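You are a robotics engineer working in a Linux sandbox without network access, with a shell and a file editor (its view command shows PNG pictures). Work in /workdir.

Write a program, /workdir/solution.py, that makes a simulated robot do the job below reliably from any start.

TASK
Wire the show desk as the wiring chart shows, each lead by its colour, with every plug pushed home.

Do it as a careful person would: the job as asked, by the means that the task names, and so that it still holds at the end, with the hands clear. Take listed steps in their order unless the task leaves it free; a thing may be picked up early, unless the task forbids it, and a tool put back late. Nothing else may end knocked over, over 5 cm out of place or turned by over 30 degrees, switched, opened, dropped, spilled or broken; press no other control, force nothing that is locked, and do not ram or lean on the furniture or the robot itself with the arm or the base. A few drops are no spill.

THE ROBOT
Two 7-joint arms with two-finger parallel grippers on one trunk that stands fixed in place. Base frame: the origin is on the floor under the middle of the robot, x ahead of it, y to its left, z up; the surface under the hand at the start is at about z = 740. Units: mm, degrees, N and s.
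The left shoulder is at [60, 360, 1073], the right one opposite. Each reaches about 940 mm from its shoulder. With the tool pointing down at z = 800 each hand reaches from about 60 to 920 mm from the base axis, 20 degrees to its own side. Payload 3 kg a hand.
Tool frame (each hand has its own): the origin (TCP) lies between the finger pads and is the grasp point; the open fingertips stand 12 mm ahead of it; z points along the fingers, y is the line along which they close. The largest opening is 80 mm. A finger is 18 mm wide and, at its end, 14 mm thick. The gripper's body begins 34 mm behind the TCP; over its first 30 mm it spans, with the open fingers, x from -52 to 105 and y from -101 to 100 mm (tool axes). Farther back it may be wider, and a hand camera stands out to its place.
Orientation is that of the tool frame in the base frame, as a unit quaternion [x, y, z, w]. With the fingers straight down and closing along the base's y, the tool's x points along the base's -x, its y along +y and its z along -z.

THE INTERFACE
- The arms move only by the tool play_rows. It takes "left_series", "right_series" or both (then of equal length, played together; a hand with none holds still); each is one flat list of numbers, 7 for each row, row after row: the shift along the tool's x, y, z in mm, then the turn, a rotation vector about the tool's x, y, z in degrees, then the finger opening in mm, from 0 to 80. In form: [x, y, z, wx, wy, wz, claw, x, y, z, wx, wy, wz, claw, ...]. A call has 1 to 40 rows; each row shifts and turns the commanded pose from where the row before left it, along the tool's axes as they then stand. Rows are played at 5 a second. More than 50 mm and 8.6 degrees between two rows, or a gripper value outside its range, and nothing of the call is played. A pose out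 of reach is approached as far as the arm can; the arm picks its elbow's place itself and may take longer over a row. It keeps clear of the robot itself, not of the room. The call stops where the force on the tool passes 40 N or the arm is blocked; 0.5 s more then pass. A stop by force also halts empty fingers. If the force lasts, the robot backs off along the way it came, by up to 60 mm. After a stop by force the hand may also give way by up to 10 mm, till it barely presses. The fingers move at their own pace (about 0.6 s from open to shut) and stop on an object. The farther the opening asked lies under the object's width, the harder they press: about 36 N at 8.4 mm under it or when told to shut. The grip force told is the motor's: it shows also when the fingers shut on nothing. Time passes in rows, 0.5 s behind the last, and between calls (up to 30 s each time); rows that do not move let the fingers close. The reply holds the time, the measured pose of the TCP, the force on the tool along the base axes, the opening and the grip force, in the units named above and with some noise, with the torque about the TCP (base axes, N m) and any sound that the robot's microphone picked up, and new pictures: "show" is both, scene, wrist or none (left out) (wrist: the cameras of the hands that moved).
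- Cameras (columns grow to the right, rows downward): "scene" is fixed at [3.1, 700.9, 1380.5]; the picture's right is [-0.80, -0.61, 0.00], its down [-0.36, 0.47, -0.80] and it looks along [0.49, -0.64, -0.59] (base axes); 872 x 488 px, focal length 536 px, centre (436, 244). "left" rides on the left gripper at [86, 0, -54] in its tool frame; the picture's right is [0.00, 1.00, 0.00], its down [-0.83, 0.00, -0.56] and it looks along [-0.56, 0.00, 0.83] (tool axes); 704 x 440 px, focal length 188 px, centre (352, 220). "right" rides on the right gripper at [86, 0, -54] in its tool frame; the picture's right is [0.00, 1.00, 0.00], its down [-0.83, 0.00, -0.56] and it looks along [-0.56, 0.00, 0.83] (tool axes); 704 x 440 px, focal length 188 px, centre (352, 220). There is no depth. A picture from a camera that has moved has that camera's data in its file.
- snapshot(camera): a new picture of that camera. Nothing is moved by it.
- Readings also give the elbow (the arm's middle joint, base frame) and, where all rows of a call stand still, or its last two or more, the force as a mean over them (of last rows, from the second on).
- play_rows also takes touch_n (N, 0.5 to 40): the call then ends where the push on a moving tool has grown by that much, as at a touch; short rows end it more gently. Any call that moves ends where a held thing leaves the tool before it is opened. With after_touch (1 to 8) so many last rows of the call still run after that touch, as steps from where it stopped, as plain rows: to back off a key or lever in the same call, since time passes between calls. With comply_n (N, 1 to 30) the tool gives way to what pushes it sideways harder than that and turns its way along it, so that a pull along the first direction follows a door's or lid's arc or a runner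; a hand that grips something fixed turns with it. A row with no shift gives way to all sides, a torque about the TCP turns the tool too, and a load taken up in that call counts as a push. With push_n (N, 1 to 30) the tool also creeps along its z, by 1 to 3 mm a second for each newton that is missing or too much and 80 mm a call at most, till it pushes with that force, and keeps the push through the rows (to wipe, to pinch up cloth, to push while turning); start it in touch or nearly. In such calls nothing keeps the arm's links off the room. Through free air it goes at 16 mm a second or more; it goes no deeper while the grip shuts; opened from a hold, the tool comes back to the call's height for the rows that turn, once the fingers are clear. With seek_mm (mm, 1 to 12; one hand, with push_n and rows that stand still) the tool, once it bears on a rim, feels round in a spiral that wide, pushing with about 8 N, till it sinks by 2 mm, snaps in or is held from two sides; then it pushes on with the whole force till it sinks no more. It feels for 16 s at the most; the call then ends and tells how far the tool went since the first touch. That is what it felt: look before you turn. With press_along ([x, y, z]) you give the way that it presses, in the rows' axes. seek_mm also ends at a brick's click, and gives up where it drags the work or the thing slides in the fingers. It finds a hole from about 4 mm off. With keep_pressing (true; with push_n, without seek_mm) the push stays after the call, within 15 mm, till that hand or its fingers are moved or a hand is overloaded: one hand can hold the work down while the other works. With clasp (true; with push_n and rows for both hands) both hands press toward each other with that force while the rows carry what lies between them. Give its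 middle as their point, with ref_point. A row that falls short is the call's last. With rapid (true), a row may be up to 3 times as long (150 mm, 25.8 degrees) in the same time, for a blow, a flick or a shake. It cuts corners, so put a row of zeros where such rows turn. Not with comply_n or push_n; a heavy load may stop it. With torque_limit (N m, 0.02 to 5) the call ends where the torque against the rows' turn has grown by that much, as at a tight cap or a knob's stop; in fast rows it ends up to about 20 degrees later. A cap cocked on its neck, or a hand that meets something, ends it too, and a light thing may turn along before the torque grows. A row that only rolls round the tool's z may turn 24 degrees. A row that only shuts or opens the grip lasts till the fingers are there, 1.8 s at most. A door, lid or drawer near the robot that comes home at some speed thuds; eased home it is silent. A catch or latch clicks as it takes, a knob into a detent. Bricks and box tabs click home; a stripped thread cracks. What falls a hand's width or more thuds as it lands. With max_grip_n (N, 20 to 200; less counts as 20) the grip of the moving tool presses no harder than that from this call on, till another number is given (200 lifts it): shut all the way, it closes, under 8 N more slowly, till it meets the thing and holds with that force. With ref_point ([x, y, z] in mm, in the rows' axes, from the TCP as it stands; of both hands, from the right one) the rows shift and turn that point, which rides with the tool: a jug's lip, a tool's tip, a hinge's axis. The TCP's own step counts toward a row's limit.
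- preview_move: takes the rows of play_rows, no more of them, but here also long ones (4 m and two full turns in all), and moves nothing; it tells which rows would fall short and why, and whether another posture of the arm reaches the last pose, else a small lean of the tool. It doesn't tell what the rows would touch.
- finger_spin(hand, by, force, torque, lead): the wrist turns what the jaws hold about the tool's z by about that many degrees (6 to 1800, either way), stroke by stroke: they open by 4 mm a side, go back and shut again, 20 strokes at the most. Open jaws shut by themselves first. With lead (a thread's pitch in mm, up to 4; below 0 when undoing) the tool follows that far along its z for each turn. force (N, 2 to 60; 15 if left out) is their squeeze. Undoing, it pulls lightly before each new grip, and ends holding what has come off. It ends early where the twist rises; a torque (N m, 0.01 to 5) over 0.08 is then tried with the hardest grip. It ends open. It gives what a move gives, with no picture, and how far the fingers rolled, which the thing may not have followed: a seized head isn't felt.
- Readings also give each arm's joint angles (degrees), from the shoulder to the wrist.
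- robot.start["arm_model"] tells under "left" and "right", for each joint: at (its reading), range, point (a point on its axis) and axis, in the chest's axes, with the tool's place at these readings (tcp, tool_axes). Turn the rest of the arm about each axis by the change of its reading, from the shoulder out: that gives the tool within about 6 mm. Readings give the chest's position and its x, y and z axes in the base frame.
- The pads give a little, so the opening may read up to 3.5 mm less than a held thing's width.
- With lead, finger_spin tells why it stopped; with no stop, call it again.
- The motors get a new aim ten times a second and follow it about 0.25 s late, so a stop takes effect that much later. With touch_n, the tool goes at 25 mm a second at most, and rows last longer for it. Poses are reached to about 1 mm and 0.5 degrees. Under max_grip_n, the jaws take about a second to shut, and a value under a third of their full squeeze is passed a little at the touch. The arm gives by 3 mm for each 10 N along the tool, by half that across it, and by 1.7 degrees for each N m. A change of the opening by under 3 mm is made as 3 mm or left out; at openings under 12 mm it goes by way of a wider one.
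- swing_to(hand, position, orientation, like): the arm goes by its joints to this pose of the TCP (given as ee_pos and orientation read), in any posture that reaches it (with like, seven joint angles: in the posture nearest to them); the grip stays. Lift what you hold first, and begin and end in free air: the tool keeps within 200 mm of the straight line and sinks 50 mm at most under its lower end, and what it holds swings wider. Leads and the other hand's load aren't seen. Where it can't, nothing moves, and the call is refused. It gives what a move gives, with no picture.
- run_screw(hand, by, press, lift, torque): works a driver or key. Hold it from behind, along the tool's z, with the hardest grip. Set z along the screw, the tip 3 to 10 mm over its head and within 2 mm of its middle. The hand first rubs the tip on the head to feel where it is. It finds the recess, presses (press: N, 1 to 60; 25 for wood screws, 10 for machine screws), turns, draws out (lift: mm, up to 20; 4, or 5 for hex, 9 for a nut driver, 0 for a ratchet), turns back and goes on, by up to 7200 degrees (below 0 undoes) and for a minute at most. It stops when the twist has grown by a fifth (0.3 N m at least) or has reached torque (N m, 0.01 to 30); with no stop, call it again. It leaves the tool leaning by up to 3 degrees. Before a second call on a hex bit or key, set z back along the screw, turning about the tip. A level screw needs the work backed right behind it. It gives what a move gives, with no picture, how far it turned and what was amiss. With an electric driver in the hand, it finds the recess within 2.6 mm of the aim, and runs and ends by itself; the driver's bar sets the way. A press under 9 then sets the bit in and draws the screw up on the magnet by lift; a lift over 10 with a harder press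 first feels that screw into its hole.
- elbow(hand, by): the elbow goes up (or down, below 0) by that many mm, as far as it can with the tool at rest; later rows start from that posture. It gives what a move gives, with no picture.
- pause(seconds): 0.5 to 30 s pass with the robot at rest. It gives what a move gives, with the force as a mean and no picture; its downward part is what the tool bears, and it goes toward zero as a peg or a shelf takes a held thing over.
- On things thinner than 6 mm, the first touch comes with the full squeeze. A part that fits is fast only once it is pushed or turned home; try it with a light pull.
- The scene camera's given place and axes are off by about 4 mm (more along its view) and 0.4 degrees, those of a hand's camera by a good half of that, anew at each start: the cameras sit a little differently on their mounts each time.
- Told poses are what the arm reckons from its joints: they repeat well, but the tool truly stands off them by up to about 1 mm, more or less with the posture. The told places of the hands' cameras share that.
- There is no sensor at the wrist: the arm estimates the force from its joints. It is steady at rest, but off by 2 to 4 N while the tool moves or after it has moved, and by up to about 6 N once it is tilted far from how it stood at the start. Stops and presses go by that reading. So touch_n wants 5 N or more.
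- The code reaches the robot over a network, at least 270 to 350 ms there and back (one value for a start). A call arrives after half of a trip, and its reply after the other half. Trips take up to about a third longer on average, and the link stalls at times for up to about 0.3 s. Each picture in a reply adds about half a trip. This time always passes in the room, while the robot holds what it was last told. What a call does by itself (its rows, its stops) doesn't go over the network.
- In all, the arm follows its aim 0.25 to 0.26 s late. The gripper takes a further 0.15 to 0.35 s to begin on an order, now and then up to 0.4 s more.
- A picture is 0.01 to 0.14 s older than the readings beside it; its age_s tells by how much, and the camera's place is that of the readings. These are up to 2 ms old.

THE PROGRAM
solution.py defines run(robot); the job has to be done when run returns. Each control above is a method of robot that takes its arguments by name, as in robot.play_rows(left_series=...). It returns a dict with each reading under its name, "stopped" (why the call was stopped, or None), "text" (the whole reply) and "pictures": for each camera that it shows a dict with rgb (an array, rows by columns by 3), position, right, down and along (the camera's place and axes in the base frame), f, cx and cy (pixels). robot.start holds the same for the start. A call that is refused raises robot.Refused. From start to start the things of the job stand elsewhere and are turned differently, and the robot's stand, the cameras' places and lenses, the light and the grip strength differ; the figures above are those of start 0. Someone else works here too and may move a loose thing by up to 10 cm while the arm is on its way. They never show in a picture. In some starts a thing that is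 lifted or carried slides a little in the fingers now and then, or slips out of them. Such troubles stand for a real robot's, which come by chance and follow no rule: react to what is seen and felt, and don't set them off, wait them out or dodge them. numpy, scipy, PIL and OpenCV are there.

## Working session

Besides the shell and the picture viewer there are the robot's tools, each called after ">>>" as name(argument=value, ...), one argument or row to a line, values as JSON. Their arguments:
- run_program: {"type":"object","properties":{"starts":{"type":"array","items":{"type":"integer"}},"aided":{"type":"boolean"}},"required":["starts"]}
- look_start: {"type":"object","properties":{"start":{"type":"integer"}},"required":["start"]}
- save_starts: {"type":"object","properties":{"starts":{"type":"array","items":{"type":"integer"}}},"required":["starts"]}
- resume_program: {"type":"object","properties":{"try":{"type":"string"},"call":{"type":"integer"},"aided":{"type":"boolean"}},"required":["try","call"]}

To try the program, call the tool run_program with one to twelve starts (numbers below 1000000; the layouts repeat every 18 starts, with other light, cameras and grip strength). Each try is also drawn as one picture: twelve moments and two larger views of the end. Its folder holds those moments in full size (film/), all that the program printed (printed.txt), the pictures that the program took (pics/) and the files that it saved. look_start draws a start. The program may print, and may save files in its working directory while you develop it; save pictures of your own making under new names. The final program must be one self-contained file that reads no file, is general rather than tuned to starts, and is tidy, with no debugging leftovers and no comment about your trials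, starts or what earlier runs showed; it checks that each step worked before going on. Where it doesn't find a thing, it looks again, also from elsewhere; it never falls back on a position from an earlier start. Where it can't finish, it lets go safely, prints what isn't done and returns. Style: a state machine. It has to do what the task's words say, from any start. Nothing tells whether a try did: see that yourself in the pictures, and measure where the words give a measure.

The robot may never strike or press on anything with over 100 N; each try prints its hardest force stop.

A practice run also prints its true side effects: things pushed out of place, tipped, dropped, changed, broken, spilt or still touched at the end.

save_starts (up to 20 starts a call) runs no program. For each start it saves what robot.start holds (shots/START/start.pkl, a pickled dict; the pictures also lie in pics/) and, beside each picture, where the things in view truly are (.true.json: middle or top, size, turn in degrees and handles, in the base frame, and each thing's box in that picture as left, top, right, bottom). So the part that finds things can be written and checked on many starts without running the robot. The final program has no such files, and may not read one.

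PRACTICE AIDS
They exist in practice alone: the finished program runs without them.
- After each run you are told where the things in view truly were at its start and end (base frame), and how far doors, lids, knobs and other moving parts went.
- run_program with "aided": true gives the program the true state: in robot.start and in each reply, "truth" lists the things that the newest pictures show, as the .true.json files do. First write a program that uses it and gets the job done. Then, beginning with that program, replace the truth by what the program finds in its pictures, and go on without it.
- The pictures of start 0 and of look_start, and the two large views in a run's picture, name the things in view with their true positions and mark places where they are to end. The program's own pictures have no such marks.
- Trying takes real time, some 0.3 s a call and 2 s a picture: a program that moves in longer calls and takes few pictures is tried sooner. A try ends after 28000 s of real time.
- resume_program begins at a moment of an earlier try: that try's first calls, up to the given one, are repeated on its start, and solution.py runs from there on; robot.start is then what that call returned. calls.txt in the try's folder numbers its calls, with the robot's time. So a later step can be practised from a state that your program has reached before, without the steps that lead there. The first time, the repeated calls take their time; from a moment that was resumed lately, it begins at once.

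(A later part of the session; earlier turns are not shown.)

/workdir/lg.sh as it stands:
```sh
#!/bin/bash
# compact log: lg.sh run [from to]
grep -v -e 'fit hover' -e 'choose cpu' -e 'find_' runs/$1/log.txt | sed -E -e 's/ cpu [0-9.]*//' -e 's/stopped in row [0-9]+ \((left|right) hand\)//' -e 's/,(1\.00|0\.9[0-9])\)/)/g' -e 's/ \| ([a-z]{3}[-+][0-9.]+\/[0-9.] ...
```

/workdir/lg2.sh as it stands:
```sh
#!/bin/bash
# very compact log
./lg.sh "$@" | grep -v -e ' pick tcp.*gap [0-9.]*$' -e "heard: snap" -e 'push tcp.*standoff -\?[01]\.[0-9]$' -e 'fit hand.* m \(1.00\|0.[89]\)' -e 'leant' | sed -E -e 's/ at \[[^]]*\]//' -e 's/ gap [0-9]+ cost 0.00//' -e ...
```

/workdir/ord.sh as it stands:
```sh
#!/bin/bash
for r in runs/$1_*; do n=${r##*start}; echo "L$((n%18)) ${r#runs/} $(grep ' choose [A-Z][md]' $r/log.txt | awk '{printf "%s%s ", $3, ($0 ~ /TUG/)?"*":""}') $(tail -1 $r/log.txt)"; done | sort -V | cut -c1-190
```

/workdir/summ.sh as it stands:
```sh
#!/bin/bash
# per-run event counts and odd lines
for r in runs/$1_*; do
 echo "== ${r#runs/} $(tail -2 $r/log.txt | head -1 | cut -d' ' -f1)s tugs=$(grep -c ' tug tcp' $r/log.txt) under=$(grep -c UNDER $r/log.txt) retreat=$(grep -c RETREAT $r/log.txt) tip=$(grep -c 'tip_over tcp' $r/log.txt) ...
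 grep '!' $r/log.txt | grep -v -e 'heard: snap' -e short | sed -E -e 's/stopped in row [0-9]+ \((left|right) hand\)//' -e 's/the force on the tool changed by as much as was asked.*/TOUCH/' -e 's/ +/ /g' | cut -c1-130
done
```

>>> run_program(
  starts=[111,113,117,118,119,121,124,125,120,122,127,133],
)

```text
start 111: the program ran to its end; ended at 768 s after 338 calls; force stops 0; side effects: none; picture: runs/032_start111/film.png
truly, at the start (base frame, mm): yellow lead middle [349.0, 195.0, 743.0]; yellow plug middle [477.0, 200.0, 746.0], turned -101.0 degrees; yellow plug middle [465.0, 141.0, 746.0], turned -101.0 degrees; green lead middle [285.0, 316.0, 743.0]; green plug middle [415.0, 303.0, 747.0], turned -109.0 degrees; green plug middle [395.0, 246.0, 747.0], turned -109.0 degrees; red lead middle [314.0, 76.0, 743.0]; red plug middle [446.0, 75.0, 747.0], turned -104.0 degrees; red plug middle [432.0, 17.0, 747.0], turned -103.0 degrees; orange lead middle [340.0, -218.0, 743.0]; orange plug middle [453.0, -159.0, 745.0], turned -76.0 degrees; orange plug middle [468.0, -217.0, 745.0], turned -76.0 degrees; black lead middle [349.0, -66.0, 743.0]; black plug middle [470.0, -23.0, 746.0], turned -84.0 degrees; black plug middle [477.0, -83.0, 746.0], turned -84.0 degrees; blue lead middle [336.0, -419.0, 743.0]
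truly, at the end (base frame, mm): yellow lead middle [426.0, 215.0, 754.0]; yellow plug middle [530.0, 346.0, 772.0], turned -87.0 degrees; yellow plug middle [530.0, 90.0, 772.0], turned -91.0 degrees; green lead middle [423.0, 178.0, 754.0]; green plug middle [532.0, 301.0, 772.0], turned -89.0 degrees; green plug middle [532.0, 52.0, 772.0], turned -91.0 degrees; red lead middle [423.0, 114.0, 756.0]; red plug middle [541.0, 210.0, 772.0], turned -90.0 degrees; red plug middle [541.0, 14.0, 772.0], turned -90.0 degrees; orange lead middle [421.0, -131.0, 753.0]; orange plug middle [530.0, -24.0, 772.0], turned -89.0 degrees; orange plug middle [530.0, -215.0, 772.0], turned -90.0 degrees; black lead middle [423.0, -176.0, 753.0]; black plug middle [530.0, -62.0, 771.0], turned -90.0 degrees; black plug middle [531.0, -305.0, 772.0], turned -91.0 degrees; blue lead middle [424.0, -265.0, 756.0]
left: []

start 113: the program ran to its end; ended at 968 s after 411 calls; force stops 0; side effects: none; picture: runs/032_start113/film.png
truly, at the start (base frame, mm): yellow lead middle [332.0, 117.0, 744.0]; yellow plug middle [440.0, 187.0, 746.0], turned -70.0 degrees; yellow plug middle [458.0, 131.0, 746.0], turned -75.0 degrees; green lead middle [422.0, 337.0, 743.0]; green plug middle [548.0, 367.0, 747.0], turned -90.0 degrees; green plug middle [548.0, 307.0, 747.0], turned -90.0 degrees; red lead middle [352.0, 69.0, 745.0]; red plug middle [481.0, 54.0, 747.0], turned -105.0 degrees; red plug middle [467.0, 9.0, 747.0], turned -105.0 degrees; orange lead middle [371.0, -157.0, 743.0]; orange plug middle [498.0, -168.0, 745.0], turned -108.0 degrees; orange plug middle [479.0, -225.0, 745.0], turned -108.0 degrees; black lead middle [371.0, -33.0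, 743.0]; black plug middle [499.0, -44.0, 746.0], turned -109.0 degrees; black plug middle [479.0, -101.0, 746.0], turned -109.0 degrees; blue lead middle [409.0, -342.0, 743.0]
truly, at the end (base frame, mm): yellow lead middle [504.0, 215.0, 758.0]; yellow plug middle [580.0, 347.0, 772.0], turned -90.0 degrees; yellow plug middle [580.0, 91.0, 772.0], turned -91.0 degrees; green lead middle [487.0, 177.0, 756.0]; green plug middle [582.0, 301.0, 772.0], turned -90.0 degrees; green plug middle [582.0, 52.0, 772.0], turned -90.0 degrees; red lead middle [475.0, 113.0, 755.0]; red plug middle [591.0, 210.0, 772.0], turned -90.0 degrees; red plug middle [591.0, 14.0, 772.0], turned -90.0 degrees; orange lead middle [465.0, -121.0, 754.0]; orange plug middle [580.0, -24.0, 772.0], turned -89.0 degrees; orange plug middle [580.0, -215.0, 772.0], turned -90.0 degrees; black lead middle [472.0, -183.0, 756.0]; black plug middle [581.0, -62.0, 772.0], turned -90.0 degrees; black plug middle [581.0, -305.0, 772.0], turned -90.0 degrees; blue lead middle [474.0, -267.0, 755.0]
left: []

start 117: the program ran to its end; ended at 725 s after 319 calls; force stops 0; side effects: none; picture: runs/032_start117/film.png
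truly, at the start (base frame, mm): yellow lead middle [396.0, 241.0, 743.0]; yellow plug middle [517.0, 281.0, 746.0], turned -85.0 degrees; yellow plug middle [522.0, 222.0, 746.0], turned -85.0 degrees; green lead middle [389.0, 365.0, 743.0]; green plug middle [518.0, 383.0, 747.0], turned -95.0 degrees; green plug middle [512.0, 323.0, 747.0], turned -95.0 degrees; red lead middle [456.0, 119.0, 743.0]; red plug middle [584.0, 148.0, 747.0], turned -91.0 degrees; red plug middle [583.0, 87.0, 747.0], turned -90.0 degrees; orange lead middle [381.0, -75.0, 743.0]; orange plug middle [507.0, -49.0, 745.0], turned -92.0 degrees; orange plug middle [505.0, -109.0, 745.0], turned -92.0 degrees; black lead middle [468.0, 2.0, 743.0]; black plug middle [595.0, 4.0, 746.0], turned -100.0 degrees; black plug middle [585.0, -56.0, 746.0], turned -100.0 degrees; blue lead middle [420.0, -260.0, 743.0]
truly, at the end (base frame, mm): yellow lead middle [525.0, 314.0, 756.0]; yellow plug middle [630.0, 447.0, 772.0], turned -89.0 degrees; yellow plug middle [630.0, 190.0, 772.0], turned -90.0 degrees; green lead middle [528.0, 290.0, 753.0]; green plug middle [632.0, 401.0, 772.0], turned -90.0 degrees; green plug middle [632.0, 152.0, 772.0], turned -90.0 degrees; red lead middle [524.0, 212.0, 755.0]; red plug middle [641.0, 310.0, 772.0], turned -90.0 degrees; red plug middle [641.0, 114.0, 772.0], turned -90.0 degrees; orange lead middle [521.0, -24.0, 754.0]; orange plug middle [630.0, 76.0, 772.0], turned -89.0 degrees; orange plug middle [630.0, -115.0, 772.0], turned -90.0 degrees; black lead middle [523.0, -74.0, 754.0]; black plug middle [631.0, 38.0, 772.0], turned -90.0 degrees; black plug middle [631.0, -205.0, 772.0], turned -90.0 degrees; blue lead middle [524.0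, -165.0, 755.0]
left: []

start 118: the program ran to its end; ended at 851 s after 379 calls; force stops 0; side effects: none; picture: runs/032_start118/film.png
truly, at the start (base frame, mm): yellow lead middle [473.0, 303.0, 744.0]; yellow plug middle [595.0, 260.0, 746.0], turned -124.0 degrees; yellow plug middle [561.0, 210.0, 746.0], turned -124.0 degrees; green lead middle [482.0, 331.0, 744.0]; green plug middle [595.0, 395.0, 747.0], turned -78.0 degrees; green plug middle [612.0, 336.0, 747.0], turned -74.0 degrees; red lead middle [462.0, 93.0, 743.0]; red plug middle [584.0, 142.0, 747.0], turned -81.0 degrees; red plug middle [593.0, 83.0, 747.0], turned -81.0 degrees; orange lead middle [424.0, -70.0, 743.0]; orange plug middle [546.0, -31.0, 746.0], turned -86.0 degrees; orange plug middle [550.0, -90.0, 745.0], turned -86.0 degrees; black lead middle [526.0, -10.0, 743.0]; black plug middle [646.0, -54.0, 746.0], turned -123.0 degrees; black plug middle [613.0, -104.0, 746.0], turned -123.0 degrees; blue lead middle [521.0, -209.0, 743.0]
truly, at the end (base frame, mm): yellow lead middle [579.0, 263.0, 752.0]; yellow plug middle [680.0, 397.0, 772.0], turned -90.0 degrees; yellow plug middle [680.0, 140.0, 772.0], turned -90.0 degrees; green lead middle [577.0, 235.0, 754.0]; green plug middle [682.0, 351.0, 772.0], turned -90.0 degrees; green plug middle [682.0, 102.0, 772.0], turned -91.0 degrees; red lead middle [573.0, 164.0, 756.0]; red plug middle [691.0, 260.0, 772.0], turned -90.0 degrees; red plug middle [691.0, 64.0, 772.0], turned -90.0 degrees; orange lead middle [566.0, -77.0, 754.0]; orange plug middle [680.0, 26.0, 772.0], turned -90.0 degrees; orange plug middle [680.0, -165.0, 772.0], turned -90.0 degrees; black lead middle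 [573.0, -143.0, 755.0]; black plug middle [681.0, -12.0, 772.0], turned -89.0 degrees; black plug middle [681.0, -255.0, 772.0], turned -90.0 degrees; blue lead middle [585.0, -203.0, 755.0]
left: []

start 119: the program ran to its end; ended at 763 s after 324 calls; force stops 0; side effects: none; picture: runs/032_start119/film.png
truly, at the start (base frame, mm): yellow lead middle [318.0, 252.0, 743.0]; yellow plug middle [441.0, 216.0, 746.0], turned -120.0 degrees; yellow plug middle [411.0, 164.0, 746.0], turned -120.0 degrees; green lead middle [345.0, 354.0, 743.0]; green plug middle [468.0, 396.0, 747.0], turned -85.0 degrees; green plug middle [474.0, 337.0, 747.0], turned -85.0 degrees; red lead middle [340.0, 58.0, 743.0]; red plug middle [468.0, 86.0, 747.0], turned -91.0 degrees; red plug middle [467.0, 25.0, 747.0], turned -91.0 degrees; orange lead middle [355.0, -142.0, 743.0]; orange plug middle [482.0, -153.0, 745.0], turned -107.0 degrees; orange plug middle [463.0, -209.0, 745.0], turned -109.0 degrees; black lead middle [298.0, -92.0, 744.0]; black plug middle [410.0, -22.0, 746.0], turned -66.0 degrees; black plug middle [414.0, -62.0, 746.0], turned -68.0 degrees; blue lead middle [320.0, -254.0, 743.0]
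truly, at the end (base frame, mm): yellow lead middle [429.0, 261.0, 756.0]; yellow plug middle [530.0, 397.0, 772.0], turned -90.0 degrees; yellow plug middle [530.0, 141.0, 772.0], turned -92.0 degrees; green lead middle [424.0, 231.0, 753.0]; green plug middle [532.0, 351.0, 772.0], turned -90.0 degrees; green plug middle [532.0, 102.0, 772.0], turned -91.0 degrees; red lead middle [423.0, 165.0, 757.0]; red plug middle [541.0, 260.0, 772.0], turned -90.0 degrees; red plug middle [541.0, 64.0, 772.0], turned -90.0 degrees; orange lead middle [414.0, -69.0, 754.0]; orange plug middle [530.0, 26.0, 772.0], turned -90.0 degrees; orange plug middle [530.0, -164.0, 772.0], turned -93.0 degrees; black lead middle [422.0, -132.0, 754.0]; black plug middle [531.0, -12.0, 772.0], turned -89.0 degrees; black plug middle [531.0, -255.0, 772.0], turned -90.0 degrees; blue lead middle [424.0, -215.0, 755.0]
left: []

start 121: the program ran to its end; ended at 1300 s after 536 calls; force stops 1, the hardest at 40 N; side effects: none; picture: runs/032_start121/film.png
truly, at the start (base frame, mm): yellow lead middle [374.0, 105.0, 744.0]; yellow plug middle [503.0, 101.0, 746.0], turned -109.0 degrees; yellow plug middle [485.0, 42.0, 746.0], turned -103.0 degrees; green lead middle [356.0, 136.0, 745.0]; green plug middle [441.0, 230.0, 747.0], turned -57.0 degrees; green plug middle [479.0, 185.0, 747.0], turned -56.0 degrees; red lead middle [383.0, -40.0, 743.0]; red plug middle [513.0, -29.0, 747.0], turned -98.0 degrees; red plug middle [505.0, -88.0, 747.0], turned -98.0 degrees; orange lead middle [401.0, -348.0, 744.0]; orange plug middle [506.0, -276.0, 745.0], turned -68.0 degrees; orange plug middle [529.0, -331.0, 745.0], turned -68.0 degrees; black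 lead middle [400.0, -138.0, 743.0]; black plug middle [527.0, -156.0, 746.0], turned -112.0 degrees; black plug middle [505.0, -212.0, 746.0], turned -112.0 degrees; blue lead middle [313.0, -361.0, 743.0]
truly, at the end (base frame, mm): yellow lead middle [475.0, 118.0, 752.0]; yellow plug middle [580.0, 246.0, 771.0], turned -89.0 degrees; yellow plug middle [580.0, -10.0, 772.0], turned -90.0 degrees; green lead middle [429.0, -5.0, 765.0]; green plug middle [459.0, 128.0, 748.0], turned 92.0 degrees; green plug middle [582.0, -48.0, 772.0], turned 89.0 degrees; red lead middle [474.0, 12.0, 755.0]; red plug middle [591.0, 110.0, 772.0], turned -90.0 degrees; red plug middle [591.0, -86.0, 772.0], turned -90.0 degrees; orange lead middle [470.0, -236.0, 753.0]; orange plug middle [580.0, -124.0, 772.0], turned -89.0 degrees; orange plug middle [580.0, -315.0, 772.0], turned -90.0 degrees; black lead middle [472.0, -284.0, 754.0]; black plug middle [580.0, -162.0, 772.0], turned -89.0 degrees; black plug middle [581.0, -405.0, 772.0], turned -91.0 degrees; blue lead middle [477.0, -371.0, 757.0]
left: ['Gd']

start 124: the program ran to its end; ended at 885 s after 376 calls; force stops 0; side effects: none; picture: runs/032_start124/film.png
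truly, at the start (base frame, mm): yellow lead middle [524.0, 116.0, 743.0]; yellow plug middle [630.0, 188.0, 746.0], turned -69.0 degrees; yellow plug middle [651.0, 132.0, 746.0], turned -69.0 degrees; green lead middle [442.0, 250.0, 743.0]; green plug middle [553.0, 318.0, 747.0], turned -72.0 degrees; green plug middle [572.0, 261.0, 747.0], turned -72.0 degrees; red lead middle [495.0, 29.0, 743.0]; red plug middle [616.0, 80.0, 747.0], turned -81.0 degrees; red plug middle [626.0, 21.0, 747.0], turned -81.0 degrees; orange lead middle [460.0, -178.0, 743.0]; orange plug middle [588.0, -189.0, 745.0], turned -109.0 degrees; orange plug middle [568.0, -246.0, 745.0], turned -108.0 degrees; black lead middle [506.0, -77.0, 743.0]; black plug middle [622.0, -23.0, 746.0], turned -79.0 degrees; black plug middle [634.0, -82.0, 746.0], turned -79.0 degrees; blue lead middle [469.0, -299.0, 743.0]
truly, at the end (base frame, mm): yellow lead middle [576.0, 215.0, 753.0]; yellow plug middle [680.0, 347.0, 772.0], turned -89.0 degrees; yellow plug middle [680.0, 90.0, 772.0], turned -90.0 degrees; green lead middle [577.0, 191.0, 757.0]; green plug middle [682.0, 301.0, 772.0], turned -90.0 degrees; green plug middle [682.0, 52.0, 772.0], turned -91.0 degrees; red lead middle [574.0, 109.0, 754.0]; red plug middle [691.0, 210.0, 772.0], turned -90.0 degrees; red plug middle [691.0, 14.0, 772.0], turned -90.0 degrees; orange lead middle [569.0, -127.0, 754.0]; orange plug middle [680.0, -24.0, 772.0], turned -88.0 degrees; orange plug middle [681.0, -215.0, 772.0], turned -90.0 degrees; black lead middle [574.0, -173.0, 754.0]; black plug middle [681.0, -62.0, 772.0], turned -90.0 degrees; black plug middle [681.0, -305.0, 772.0], turned -91.0 degrees; blue lead middle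 [574.0, -265.0, 756.0]
left: []

start 125: the program ran to its end; ended at 741 s after 332 calls; force stops 0; side effects: none; picture: runs/032_start125/film.png
truly, at the start (base frame, mm): yellow lead middle [294.0, 192.0, 744.0]; yellow plug middle [415.0, 150.0, 746.0], turned -123.0 degrees; yellow plug middle [383.0, 100.0, 746.0], turned -123.0 degrees; green lead middle [352.0, 262.0, 743.0]; green plug middle [467.0, 327.0, 747.0], turned -72.0 degrees; green plug middle [481.0, 269.0, 747.0], turned -73.0 degrees; red lead middle [359.0, 48.0, 743.0]; red plug middle [480.0, 104.0, 747.0], turned -86.0 degrees; red plug middle [484.0, 44.0, 747.0], turned -86.0 degrees; orange lead middle [358.0, -197.0, 743.0]; orange plug middle [485.0, -212.0, 745.0], turned -110.0 degrees; orange plug middle [464.0, -268.0, 745.0], turned -110.0 degrees; black lead middle [348.0, -101.0, 743.0]; black plug middle [471.0, -66.0, 746.0], turned -88.0 degrees; black plug middle [473.0, -126.0, 746.0], turned -88.0 degrees; blue lead middle [339.0, -409.0, 743.0]
truly, at the end (base frame, mm): yellow lead middle [426.0, 211.0, 755.0]; yellow plug middle [530.0, 347.0, 772.0], turned -90.0 degrees; yellow plug middle [530.0, 90.0, 772.0], turned -90.0 degrees; green lead middle [425.0, 182.0, 754.0]; green plug middle [532.0, 301.0, 772.0], turned -90.0 degrees; green plug middle [532.0, 52.0, 772.0], turned -90.0 degrees; red lead middle [425.0, 108.0, 755.0]; red plug middle [541.0, 210.0, 772.0], turned -90.0 degrees; red plug middle [541.0, 14.0, 772.0], turned -90.0 degrees; orange lead middle [415.0, -120.0, 754.0]; orange plug middle [530.0, -24.0, 772.0], turned -89.0 degrees; orange plug middle [530.0, -214.0, 772.0], turned -91.0 degrees; black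 lead middle [422.0, -182.0, 754.0]; black plug middle [531.0, -62.0, 772.0], turned -90.0 degrees; black plug middle [531.0, -305.0, 772.0], turned -90.0 degrees; blue lead middle [424.0, -265.0, 755.0]
left: []

start 120: the program ran to its end; ended at 977 s after 417 calls; force stops 0; side effects: none; picture: runs/032_start120/film.png
truly, at the start (base frame, mm): yellow lead middle [410.0, 52.0, 743.0]; yellow plug middle [527.0, 103.0, 746.0], turned -80.0 degrees; yellow plug middle [537.0, 43.0, 746.0], turned -80.0 degrees; green lead middle [433.0, 205.0, 743.0]; green plug middle [561.0, 231.0, 747.0], turned -92.0 degrees; green plug middle [559.0, 171.0, 747.0], turned -92.0 degrees; red lead middle [512.0, -9.0, 743.0]; red plug middle [641.0, 16.0, 747.0], turned -93.0 degrees; red plug middle [638.0, -44.0, 747.0], turned -93.0 degrees; orange lead middle [408.0, -290.0, 743.0]; orange plug middle [513.0, -217.0, 745.0], turned -69.0 degrees; orange plug middle [535.0, -273.0, 745.0], turned -70.0 degrees; black lead middle [443.0, -123.0, 743.0]; black plug middle [566.0, -85.0, 746.0], turned -86.0 degrees; black plug middle [569.0, -145.0, 746.0], turned -86.0 degrees; blue lead middle [401.0, -348.0, 743.0]
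truly, at the end (base frame, mm): yellow lead middle [575.0, 170.0, 757.0]; yellow plug middle [680.0, 297.0, 772.0], turned -90.0 degrees; yellow plug middle [680.0, 40.0, 772.0], turned -90.0 degrees; green lead middle [572.0, 127.0, 755.0]; green plug middle [682.0, 251.0, 772.0], turned -90.0 degrees; green plug middle [682.0, 2.0, 772.0], turned -92.0 degrees; red lead middle [574.0, 63.0, 755.0]; red plug middle [691.0, 160.0, 772.0], turned -90.0 degrees; red plug middle [691.0, -36.0, 772.0], turned -90.0 degrees; orange lead middle [565.0, -168.0, 754.0]; orange plug middle [680.0, -74.0, 772.0], turned -89.0 degrees; orange plug middle [680.0, -265.0, 772.0], turned -90.0 degrees; black lead middle [571.0, -235.0, 756.0]; black plug middle [680.0, -113.0, 772.0], turned -88.0 degrees; black plug middle [681.0, -355.0, 772.0], turned -91.0 degrees; blue lead middle [580.0, -300.0, 753.0]
left: []

start 122: the program ran to its end; ended at 949 s after 417 calls; force stops 1, the hardest at 84 N; side effects: none; picture: runs/032_start122/film.png
truly, at the start (base frame, mm): yellow lead middle [483.0, -16.0, 744.0]; yellow plug middle [561.0, 86.0, 746.0], turned -53.0 degrees; yellow plug middle [598.0, 38.0, 746.0], turned -51.0 degrees; green lead middle [424.0, 160.0, 743.0]; green plug middle [548.0, 201.0, 747.0], turned -85.0 degrees; green plug middle [553.0, 142.0, 747.0], turned -85.0 degrees; red lead middle [429.0, -48.0, 745.0]; red plug middle [560.0, -25.0, 747.0], turned -91.0 degrees; red plug middle [554.0, -85.0, 747.0], turned -98.0 degrees; orange lead middle [428.0, -335.0, 743.0]; orange plug middle [553.0, -312.0, 745.0], turned -93.0 degrees; orange plug middle [550.0, -371.0, 745.0], turned -93.0 degrees; black lead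 middle [418.0, -190.0, 743.0]; black plug middle [541.0, -151.0, 746.0], turned -86.0 degrees; black plug middle [545.0, -211.0, 746.0], turned -86.0 degrees; blue lead middle [349.0, -347.0, 743.0]
truly, at the end (base frame, mm): yellow lead middle [528.0, 114.0, 753.0]; yellow plug middle [630.0, 247.0, 772.0], turned -89.0 degrees; yellow plug middle [630.0, -10.0, 772.0], turned -90.0 degrees; green lead middle [523.0, 76.0, 754.0]; green plug middle [632.0, 201.0, 772.0], turned -90.0 degrees; green plug middle [632.0, -48.0, 772.0], turned -91.0 degrees; red lead middle [523.0, 12.0, 756.0]; red plug middle [641.0, 110.0, 772.0], turned -90.0 degrees; red plug middle [641.0, -86.0, 772.0], turned -90.0 degrees; orange lead middle [515.0, -228.0, 752.0]; orange plug middle [630.0, -124.0, 772.0], turned -88.0 degrees; orange plug middle [630.0, -314.0, 771.0], turned -91.0 degrees; black lead middle [544.0, -317.0, 754.0]; black plug middle [631.0, -162.0, 772.0], turned -90.0 degrees; black plug middle [631.0, -405.0, 772.0], turned -90.0 degrees; blue lead middle [524.0, -366.0, 756.0]
left: []

start 127: the program ran to its end; ended at 807 s after 354 calls; force stops 0; side effects: none; picture: runs/032_start127/film.png
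truly, at the start (base frame, mm): yellow lead middle [386.0, 191.0, 744.0]; yellow plug middle [508.0, 209.0, 746.0], turned -97.0 degrees; yellow plug middle [513.0, 150.0, 746.0], turned -93.0 degrees; green lead middle [362.0, 262.0, 744.0]; green plug middle [490.0, 310.0, 747.0], turned -79.0 degrees; green plug middle [484.0, 253.0, 747.0], turned -82.0 degrees; red lead middle [398.0, -24.0, 743.0]; red plug middle [502.0, 56.0, 747.0], turned -65.0 degrees; red plug middle [527.0, 2.0, 747.0], turned -65.0 degrees; orange lead middle [313.0, -148.0, 744.0]; orange plug middle [447.0, -145.0, 746.0], turned -102.0 degrees; orange plug middle [421.0, -202.0, 747.0], turned -99.0 degrees; black lead middle [408.0, -154.0, 744.0]; black plug middle [507.0, -70.0, 746.0], turned -62.0 degrees; black plug middle [532.0, -125.0, 746.0], turned -64.0 degrees; blue lead middle [425.0, -259.0, 743.0]
truly, at the end (base frame, mm): yellow lead middle [475.0, 220.0, 755.0]; yellow plug middle [580.0, 347.0, 772.0], turned -89.0 degrees; yellow plug middle [580.0, 90.0, 772.0], turned -91.0 degrees; green lead middle [473.0, 177.0, 755.0]; green plug middle [582.0, 301.0, 772.0], turned -90.0 degrees; green plug middle [582.0, 52.0, 772.0], turned -90.0 degrees; red lead middle [473.0, 112.0, 756.0]; red plug middle [591.0, 210.0, 772.0], turned -90.0 degrees; red plug middle [591.0, 14.0, 772.0], turned -90.0 degrees; orange lead middle [465.0, -117.0, 755.0]; orange plug middle [580.0, -24.0, 772.0], turned -89.0 degrees; orange plug middle [580.0, -215.0, 773.0], turned -90.0 degrees; black lead middle [471.0, -184.0, 756.0]; black plug middle [581.0, -62.0, 772.0], turned -89.0 degrees; black plug middle [581.0, -305.0, 772.0], turned -91.0 degrees; blue lead middle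 [475.0, -269.0, 754.0]
left: []

start 133: the program ran to its end; ended at 878 s after 390 calls; force stops 0; side effects: none; picture: runs/032_start133/film.png
truly, at the start (base frame, mm): yellow lead middle [353.0, 236.0, 744.0]; yellow plug middle [483.0, 223.0, 746.0], turned -103.0 degrees; yellow plug middle [460.0, 171.0, 746.0], turned -107.0 degrees; green lead middle [357.0, 303.0, 744.0]; green plug middle [462.0, 377.0, 747.0], turned -67.0 degrees; green plug middle [487.0, 322.0, 747.0], turned -70.0 degrees; red lead middle [343.0, 112.0, 745.0]; red plug middle [462.0, 148.0, 749.0], turned 115.0 degrees; red plug middle [466.0, 95.0, 747.0], turned 76.0 degrees; orange lead middle [388.0, -136.0, 743.0]; orange plug middle [516.0, -145.0, 745.0], turned -108.0 degrees; orange plug middle [497.0, -202.0, 745.0], turned -108.0 degrees; black lead middle [419.0, -1.0, 743.0]; black plug middle [547.0, -6.0, 746.0], turned -106.0 degrees; black plug middle [532.0, -64.0, 746.0], turned -106.0 degrees; blue lead middle [380.0, -232.0, 743.0]
truly, at the end (base frame, mm): yellow lead middle [476.0, 273.0, 756.0]; yellow plug middle [580.0, 397.0, 772.0], turned -90.0 degrees; yellow plug middle [580.0, 140.0, 772.0], turned -90.0 degrees; green lead middle [473.0, 227.0, 753.0]; green plug middle [582.0, 351.0, 772.0], turned -90.0 degrees; green plug middle [582.0, 102.0, 772.0], turned -90.0 degrees; red lead middle [484.0, 163.0, 771.0]; red plug middle [591.0, 260.0, 772.0], turned 90.0 degrees; red plug middle [591.0, 64.0, 772.0], turned 90.0 degrees; orange lead middle [465.0, -70.0, 754.0]; orange plug middle [580.0, 26.0, 772.0], turned -90.0 degrees; orange plug middle [580.0, -165.0, 772.0], turned -90.0 degrees; black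 lead middle [472.0, -133.0, 756.0]; black plug middle [581.0, -12.0, 772.0], turned -90.0 degrees; black plug middle [581.0, -255.0, 772.0], turned -90.0 degrees; blue lead middle [474.0, -216.0, 755.0]
left: []
```

```bash
cd /workdir && ./ord.sh 032; ./summ.sh 032 | grep -v '^==' ; ./lg2.sh 032_start121 90 1300 | grep -v short | grep -e G[md] -e '!' -e 'pick' -e tip_over | head -50
```

```text
L1 032_start127 Gm Bd Bm Km Kd* Gd Yd Ym Rm Rd* Rd Kd Om Od  END []
L3 032_start111 Gm Gd Ym Yd Rd* Rd Rm Km Kd Kd Om Od Bm Bd  END []
L5 032_start113 Gm Gd* Gd Yd Ym* Ym* Yd Om Od Bd Bm Kd Km* Km Ym Ym Ym Rd Rm  END []
L7 032_start133 Gm Gd Yd Ym* Ym* Om Od Bm Bd Kd Kd Km* Km Ym Rd Ym Rm  END []
L9 032_start117 Yd Ym Rd Rm Gd Gm Km Kd Om Od* Od Bm Bd  END []
L10 032_start118 Gm Gm Gd Kd Km Bm Ym Yd Rd Rm Bd Om* Od Om  END []
L11 032_start119 Gm Gd Yd Ym* Ym Rd Rm Om Od Km Kd Bm Bd  END []
L12 032_start120 Rd Rm Gm Gd Ym* Yd* Om Od Kd Km* Km Bd Bm* Kd Bm* Bm Yd Ym  END []
L13 032_start121 Yd Ym Rd Rm Gm Gd Gd Kd Km Om Od Bm* Bd Bm* Bm Gd* Gd Gd* Gd Gd Gd* Gd Gd* Gd Gd* Gd Gd*  END ['Gd']
L14 032_start122 Gm Gd Yd Ym Rd* Rm Om Od Kd Km* Km* Kd Rd* Rd Km* Km Bm Bd  END []
L16 032_start124 Km Kd* Yd Ym Rd Rm Gm Gd* Gd* Kd Om Od* Od Bm Bd Gd  END []
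L17 032_start125 Om Od Km Rd Rm Gd Gm Ym Yd* Yd Kd Bm Bd  END []
 ! 505.6 [ -13. -261.7 49.3] F [-0.7, 0.1, 4.7] gap 0.0 ['the right : [18.6, 0.7, 7.6]', ': the held thing left the tool; ']
 ! 371.3 [-17.3 393.4 39.3] F [0.2, -0.2, 0.3] gap 20.2 ['the left : [2.0, 0.6, 0.6]', ': sank; ']
 ! 783.5 [-171.7 420.7 23.8] F [-0.2, 1.1, 0.6] gap 11.1 [": TOUCH
 ! 314.2 [-18.8 136.7 44.4] F [4.2, -0.5, -1.5] gap 20.1 ['the left : [4.8, 1.0, 0.5]', ': sank; ']
 ! 525.0 [ -18.3 -168.3 40.4] F [-5.6, -2.7, 2.5] gap 16.1 [": TOUCH
 ! 707.3 [-180.4 -172.7 22.7] F [5.2, -1.4, 0.5] gap 2.5 [": TOUCH
 ! 746.4 [ -16.6 -263.2 38.4] F [-1.1, -0.3, 0.9] gap 11.5 ['the right : [1.0, 0.1, 0.4]', ': sank; ']
 ! 774.0 [-131.6 -194. 17.1] F [1.6, 0.2, 2.3] gap 11.8 [": TOUCH
 ! 892.1 [-17.3 388.7 40.5] F [-4.0, 0.6, 1.3] gap 20.2 [": TOUCH
 ! 643.9 [-213.6 -146.8 14.1] F [2.2, 0.6, -1.4] gap 18.8 [': the force on the tool passed its limit at 40 N (the readings are fro
 ! 845.2 [-157.7 216.4 16.6] F [0.2, 0.1, 5.2] gap 2.8 [": TOUCH
 ! 894.2 [-44.8 360.1 159.8] F [0.9, 0.4, 3.1] gap 30.2 ['heard: thud']
 ! 973.9 [-45.2 360.1 159.7] F [1.8, 0.8, 3.5] gap 30.2 ['heard: thud']
 ! 1012.3 [-44.9 360. 159.4] F [0.3, 1.4, 2.6] gap 30.2 ['heard: thud']
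 ! 1087.5 [-45.1 360. 160. ] F [1.8, -0.3, 2.7] gap 30.2 ['heard: thud']
 ! 1238.2 [-44.9 359.6 159.8] F [-0.4, 0.6, 3.8] gap 79.8 ['heard: thud']
 ! 543.5 [-203.8 -118.4 16.6] F [1.2, 0.7, 2.0] gap 11.9 [": TOUCH
 ! 588.4 [ -81. -349. 45.4] F [1.8, 12.3, -0.5] gap 12.6 ['stopped (right hand): the force on the tool passed its limit at 84 N (t
 ! 620.9 [ -15.7 -268.3 40. ] F [1.9, -2.4, -2.4] gap 11.5 ['the right : [0.9, -0.3, 2.0]', ': sank; ']
 ! 454.6 [-116.5 343.8 17.4] F [0.2, 0.9, 2.8] gap 12.4 [": TOUCH
 ! 539.8 [ -23. -264.4 47. ] F [-5.7, 9.0, -10.8] gap 11.7 ['the right : [3.7, -1.0, 5.9]']
 ! 791.5 [-17.4 130.4 40.1] F [1.4, -0.5, 1.2] gap 20.2 ['the left : [0.2, 0.1, 0.4]', ': sank; ']
97.7 v18 Ym(-109,174,6.6,-13) Yd(-91,233,6.6,-19) Gm(-117,316,7.4,34) Gd(-154,361,7.2,34) Rm(-99,45,7.5,-8) Rd(-91,105,7.6,-9)
148.8 v23 Ym(-106,176,7.1,-43) Gm(-134,346,7.7,2) Gd(-158,375,8.2,33) Rm(-99,45,8.0,-8) Rd(-91,105,8.0,-8)
148.8 > Ym try1 yaw -43 | Gm:0.1 Gd:X Bm:0.3
198.1 v28 Gm(-135,346,7.7,2) Gd(-158,375,8.0,33) Rm(-100,45,7.9,-8) Rd(-91,105,8.0,-9)
198.1 > Rd try1 yaw -9 tilt 7 | Gm:0.6 Gd:X Bm:0.3
243.8 v33 Gm(-134,346,7.4,2) Gd(-158,375,7.6,32) Rm(-97,49,7.8,-45)
243.8 > Rm try1 yaw -45 | Gm:0.6 Gd:X Bm:0.3
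290.1 v38 Gm(-134,346,7.3,2) Gd(-158,375,7.7,32)
290.1 > Gm try1 yaw 2 tilt 6 gap 22 cost 0.62 RETREAT | Gm:0.6 Gd:X Bm:0.3
341.0 v43 Gd(-161,328,9.1,73)
341.0 > Gd try1 yaw 73 tilt 9 gap 25 cost 0.50 UNDER | Gd:0.5 Bm:0.3
353.5 pick tcp [-162.8 325. 18.2] yaw 73.6 tilt 8.5 gap 13.2 -> tip_over
366.5 tip_over tcp [-172.6 318.4 27.4] yaw -0.3 tilt 7.9 gap 30.2
380.9 v47 Gd(-88,336,8.9,47)
380.9 > Gd try2 yaw 47 tilt 9 gap 25 cost 0.50 UNDER | Gd:0.5 Bm:0.3
392.7 pick tcp [-90.9 334.6 18.8] yaw 47.1 tilt 9.3 gap 13.2 -> tip_over
404.8 tip_over tcp [-173.1 381.1 29.2] yaw -0.1 tilt 8.1 gap 30.2
419.2 v51 Gd(-51,350,8.9,37)
435.7 > Kd try1 yaw -22 | Gd:X Bm:0.3
483.5 > Km try1 yaw 32 tilt 12 gap 26 cost 0.25 | Gd:X Km:0.2 Bm:X
533.8 > Om try1 yaw 21 tilt 6 UNDER | Gd:X Bm:0.4
585.4 > Od try1 yaw 3 tilt 7 UNDER | Gd:X Bm:X
632.8 > Bm try1 yaw 2 tilt -10 gap 19 cost 1.57 TUG to [-224.1 -37.3 21.6] UNDER | Gd:X Bm:X -> tug
 ! 643.9 [-213.6 -146.8 14.1] F [2.2, 0.6, -1.4] gap 18.8 [': the force on the tool passed its limit at 40 N (the readings are from after the stop); ']
667.4 > Bd try1 yaw -63 UNDER | Gd:X Bm:X
730.0 > Bm try2 yaw 85 tilt -10 gap 12 cost 1.32 TUG to [-214.4 -367.7 21.6] UNDER | Gd:X Bm:X -> tug
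766.7 > Bm try3 yaw 50 tilt 12 gap 30 cost 0.10 | Gd:X Bm:0.1
827.4 v93 Gd(-50,350,8.6,36)
827.4 > Gd try3 yaw 52 gap 12 cost 0.42 TUG to [-157.5 216.2 21.3] UNDER | Gd:X -> tug
 ! 845.2 [-157.7 216.4 16.6] F [0.2, 0.1, 5.2] gap 2.8 [": TOUCH
862.8 v96 Gd(-93,280,8.9,26)
862.8 > Gd try4 yaw 26 tilt 9 UNDER
876.3 pick tcp [-95.9 278. 14.8] yaw 26.0 tilt 9.2 gap 13.4 -> tip_over
888.9 tip_over tcp [-172.7 330.9 24.3] yaw 0.1 tilt 8.3 gap 30.2
 ! 894.2 [-44.8 360.1 159.8] F [0.9, 0.4, 3.1] gap 30.2 ['heard: thud']
904.4 v100 Gd(-70,354,8.6,41)
904.4 > Gd try5 yaw 65 gap 12 cost 0.51 TUG to [-181.5 174.9 21.3] UNDER | Gd:X -> tug
940.6 v103 Gd(-126,258,8.9,36)
940.6 > Gd try6 yaw 36 UNDER
951.9 pick tcp [-128.3 256.3 14.6] yaw 35.9 tilt 7.8 gap 13.4 -> tip_over
968.5 tip_over tcp [-172.3 383.7 24.5] yaw 0.3 tilt 8.3 gap 30.5
 ! 973.9 [-45.2 360.1 159.7] F [1.8, 0.8, 3.5] gap 30.2 ['heard: thud']
983.9 v107 Gd(-63,354,8.8,36)
983.9 > Gd try7 yaw 30 tilt 9 gap 23 cost 0.78 UNDER | Gd:0.8
995.3 pick tcp [-68.7 349.3 18.2] yaw 30.0 tilt 9.0 gap 13.2 -> tip_over
1007.2 tip_over tcp [-176.3 322.5 27.8] yaw 0.0 tilt 7.9 gap 30.2
 ! 1012.3 [-44.9 360. 159.4] F [0.3, 1.4, 2.6] gap 30.2 ['heard: thud']
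1022.5 v111 Gd(-68,351,8.8,38)
1022.5 > Gd try8 yaw 70 gap 12 cost 0.49 TUG to [-178.8 208. 21.3] UNDER | Gd:X -> tug
1058.0 v114 Gd(-132,260,8.5,33)
```

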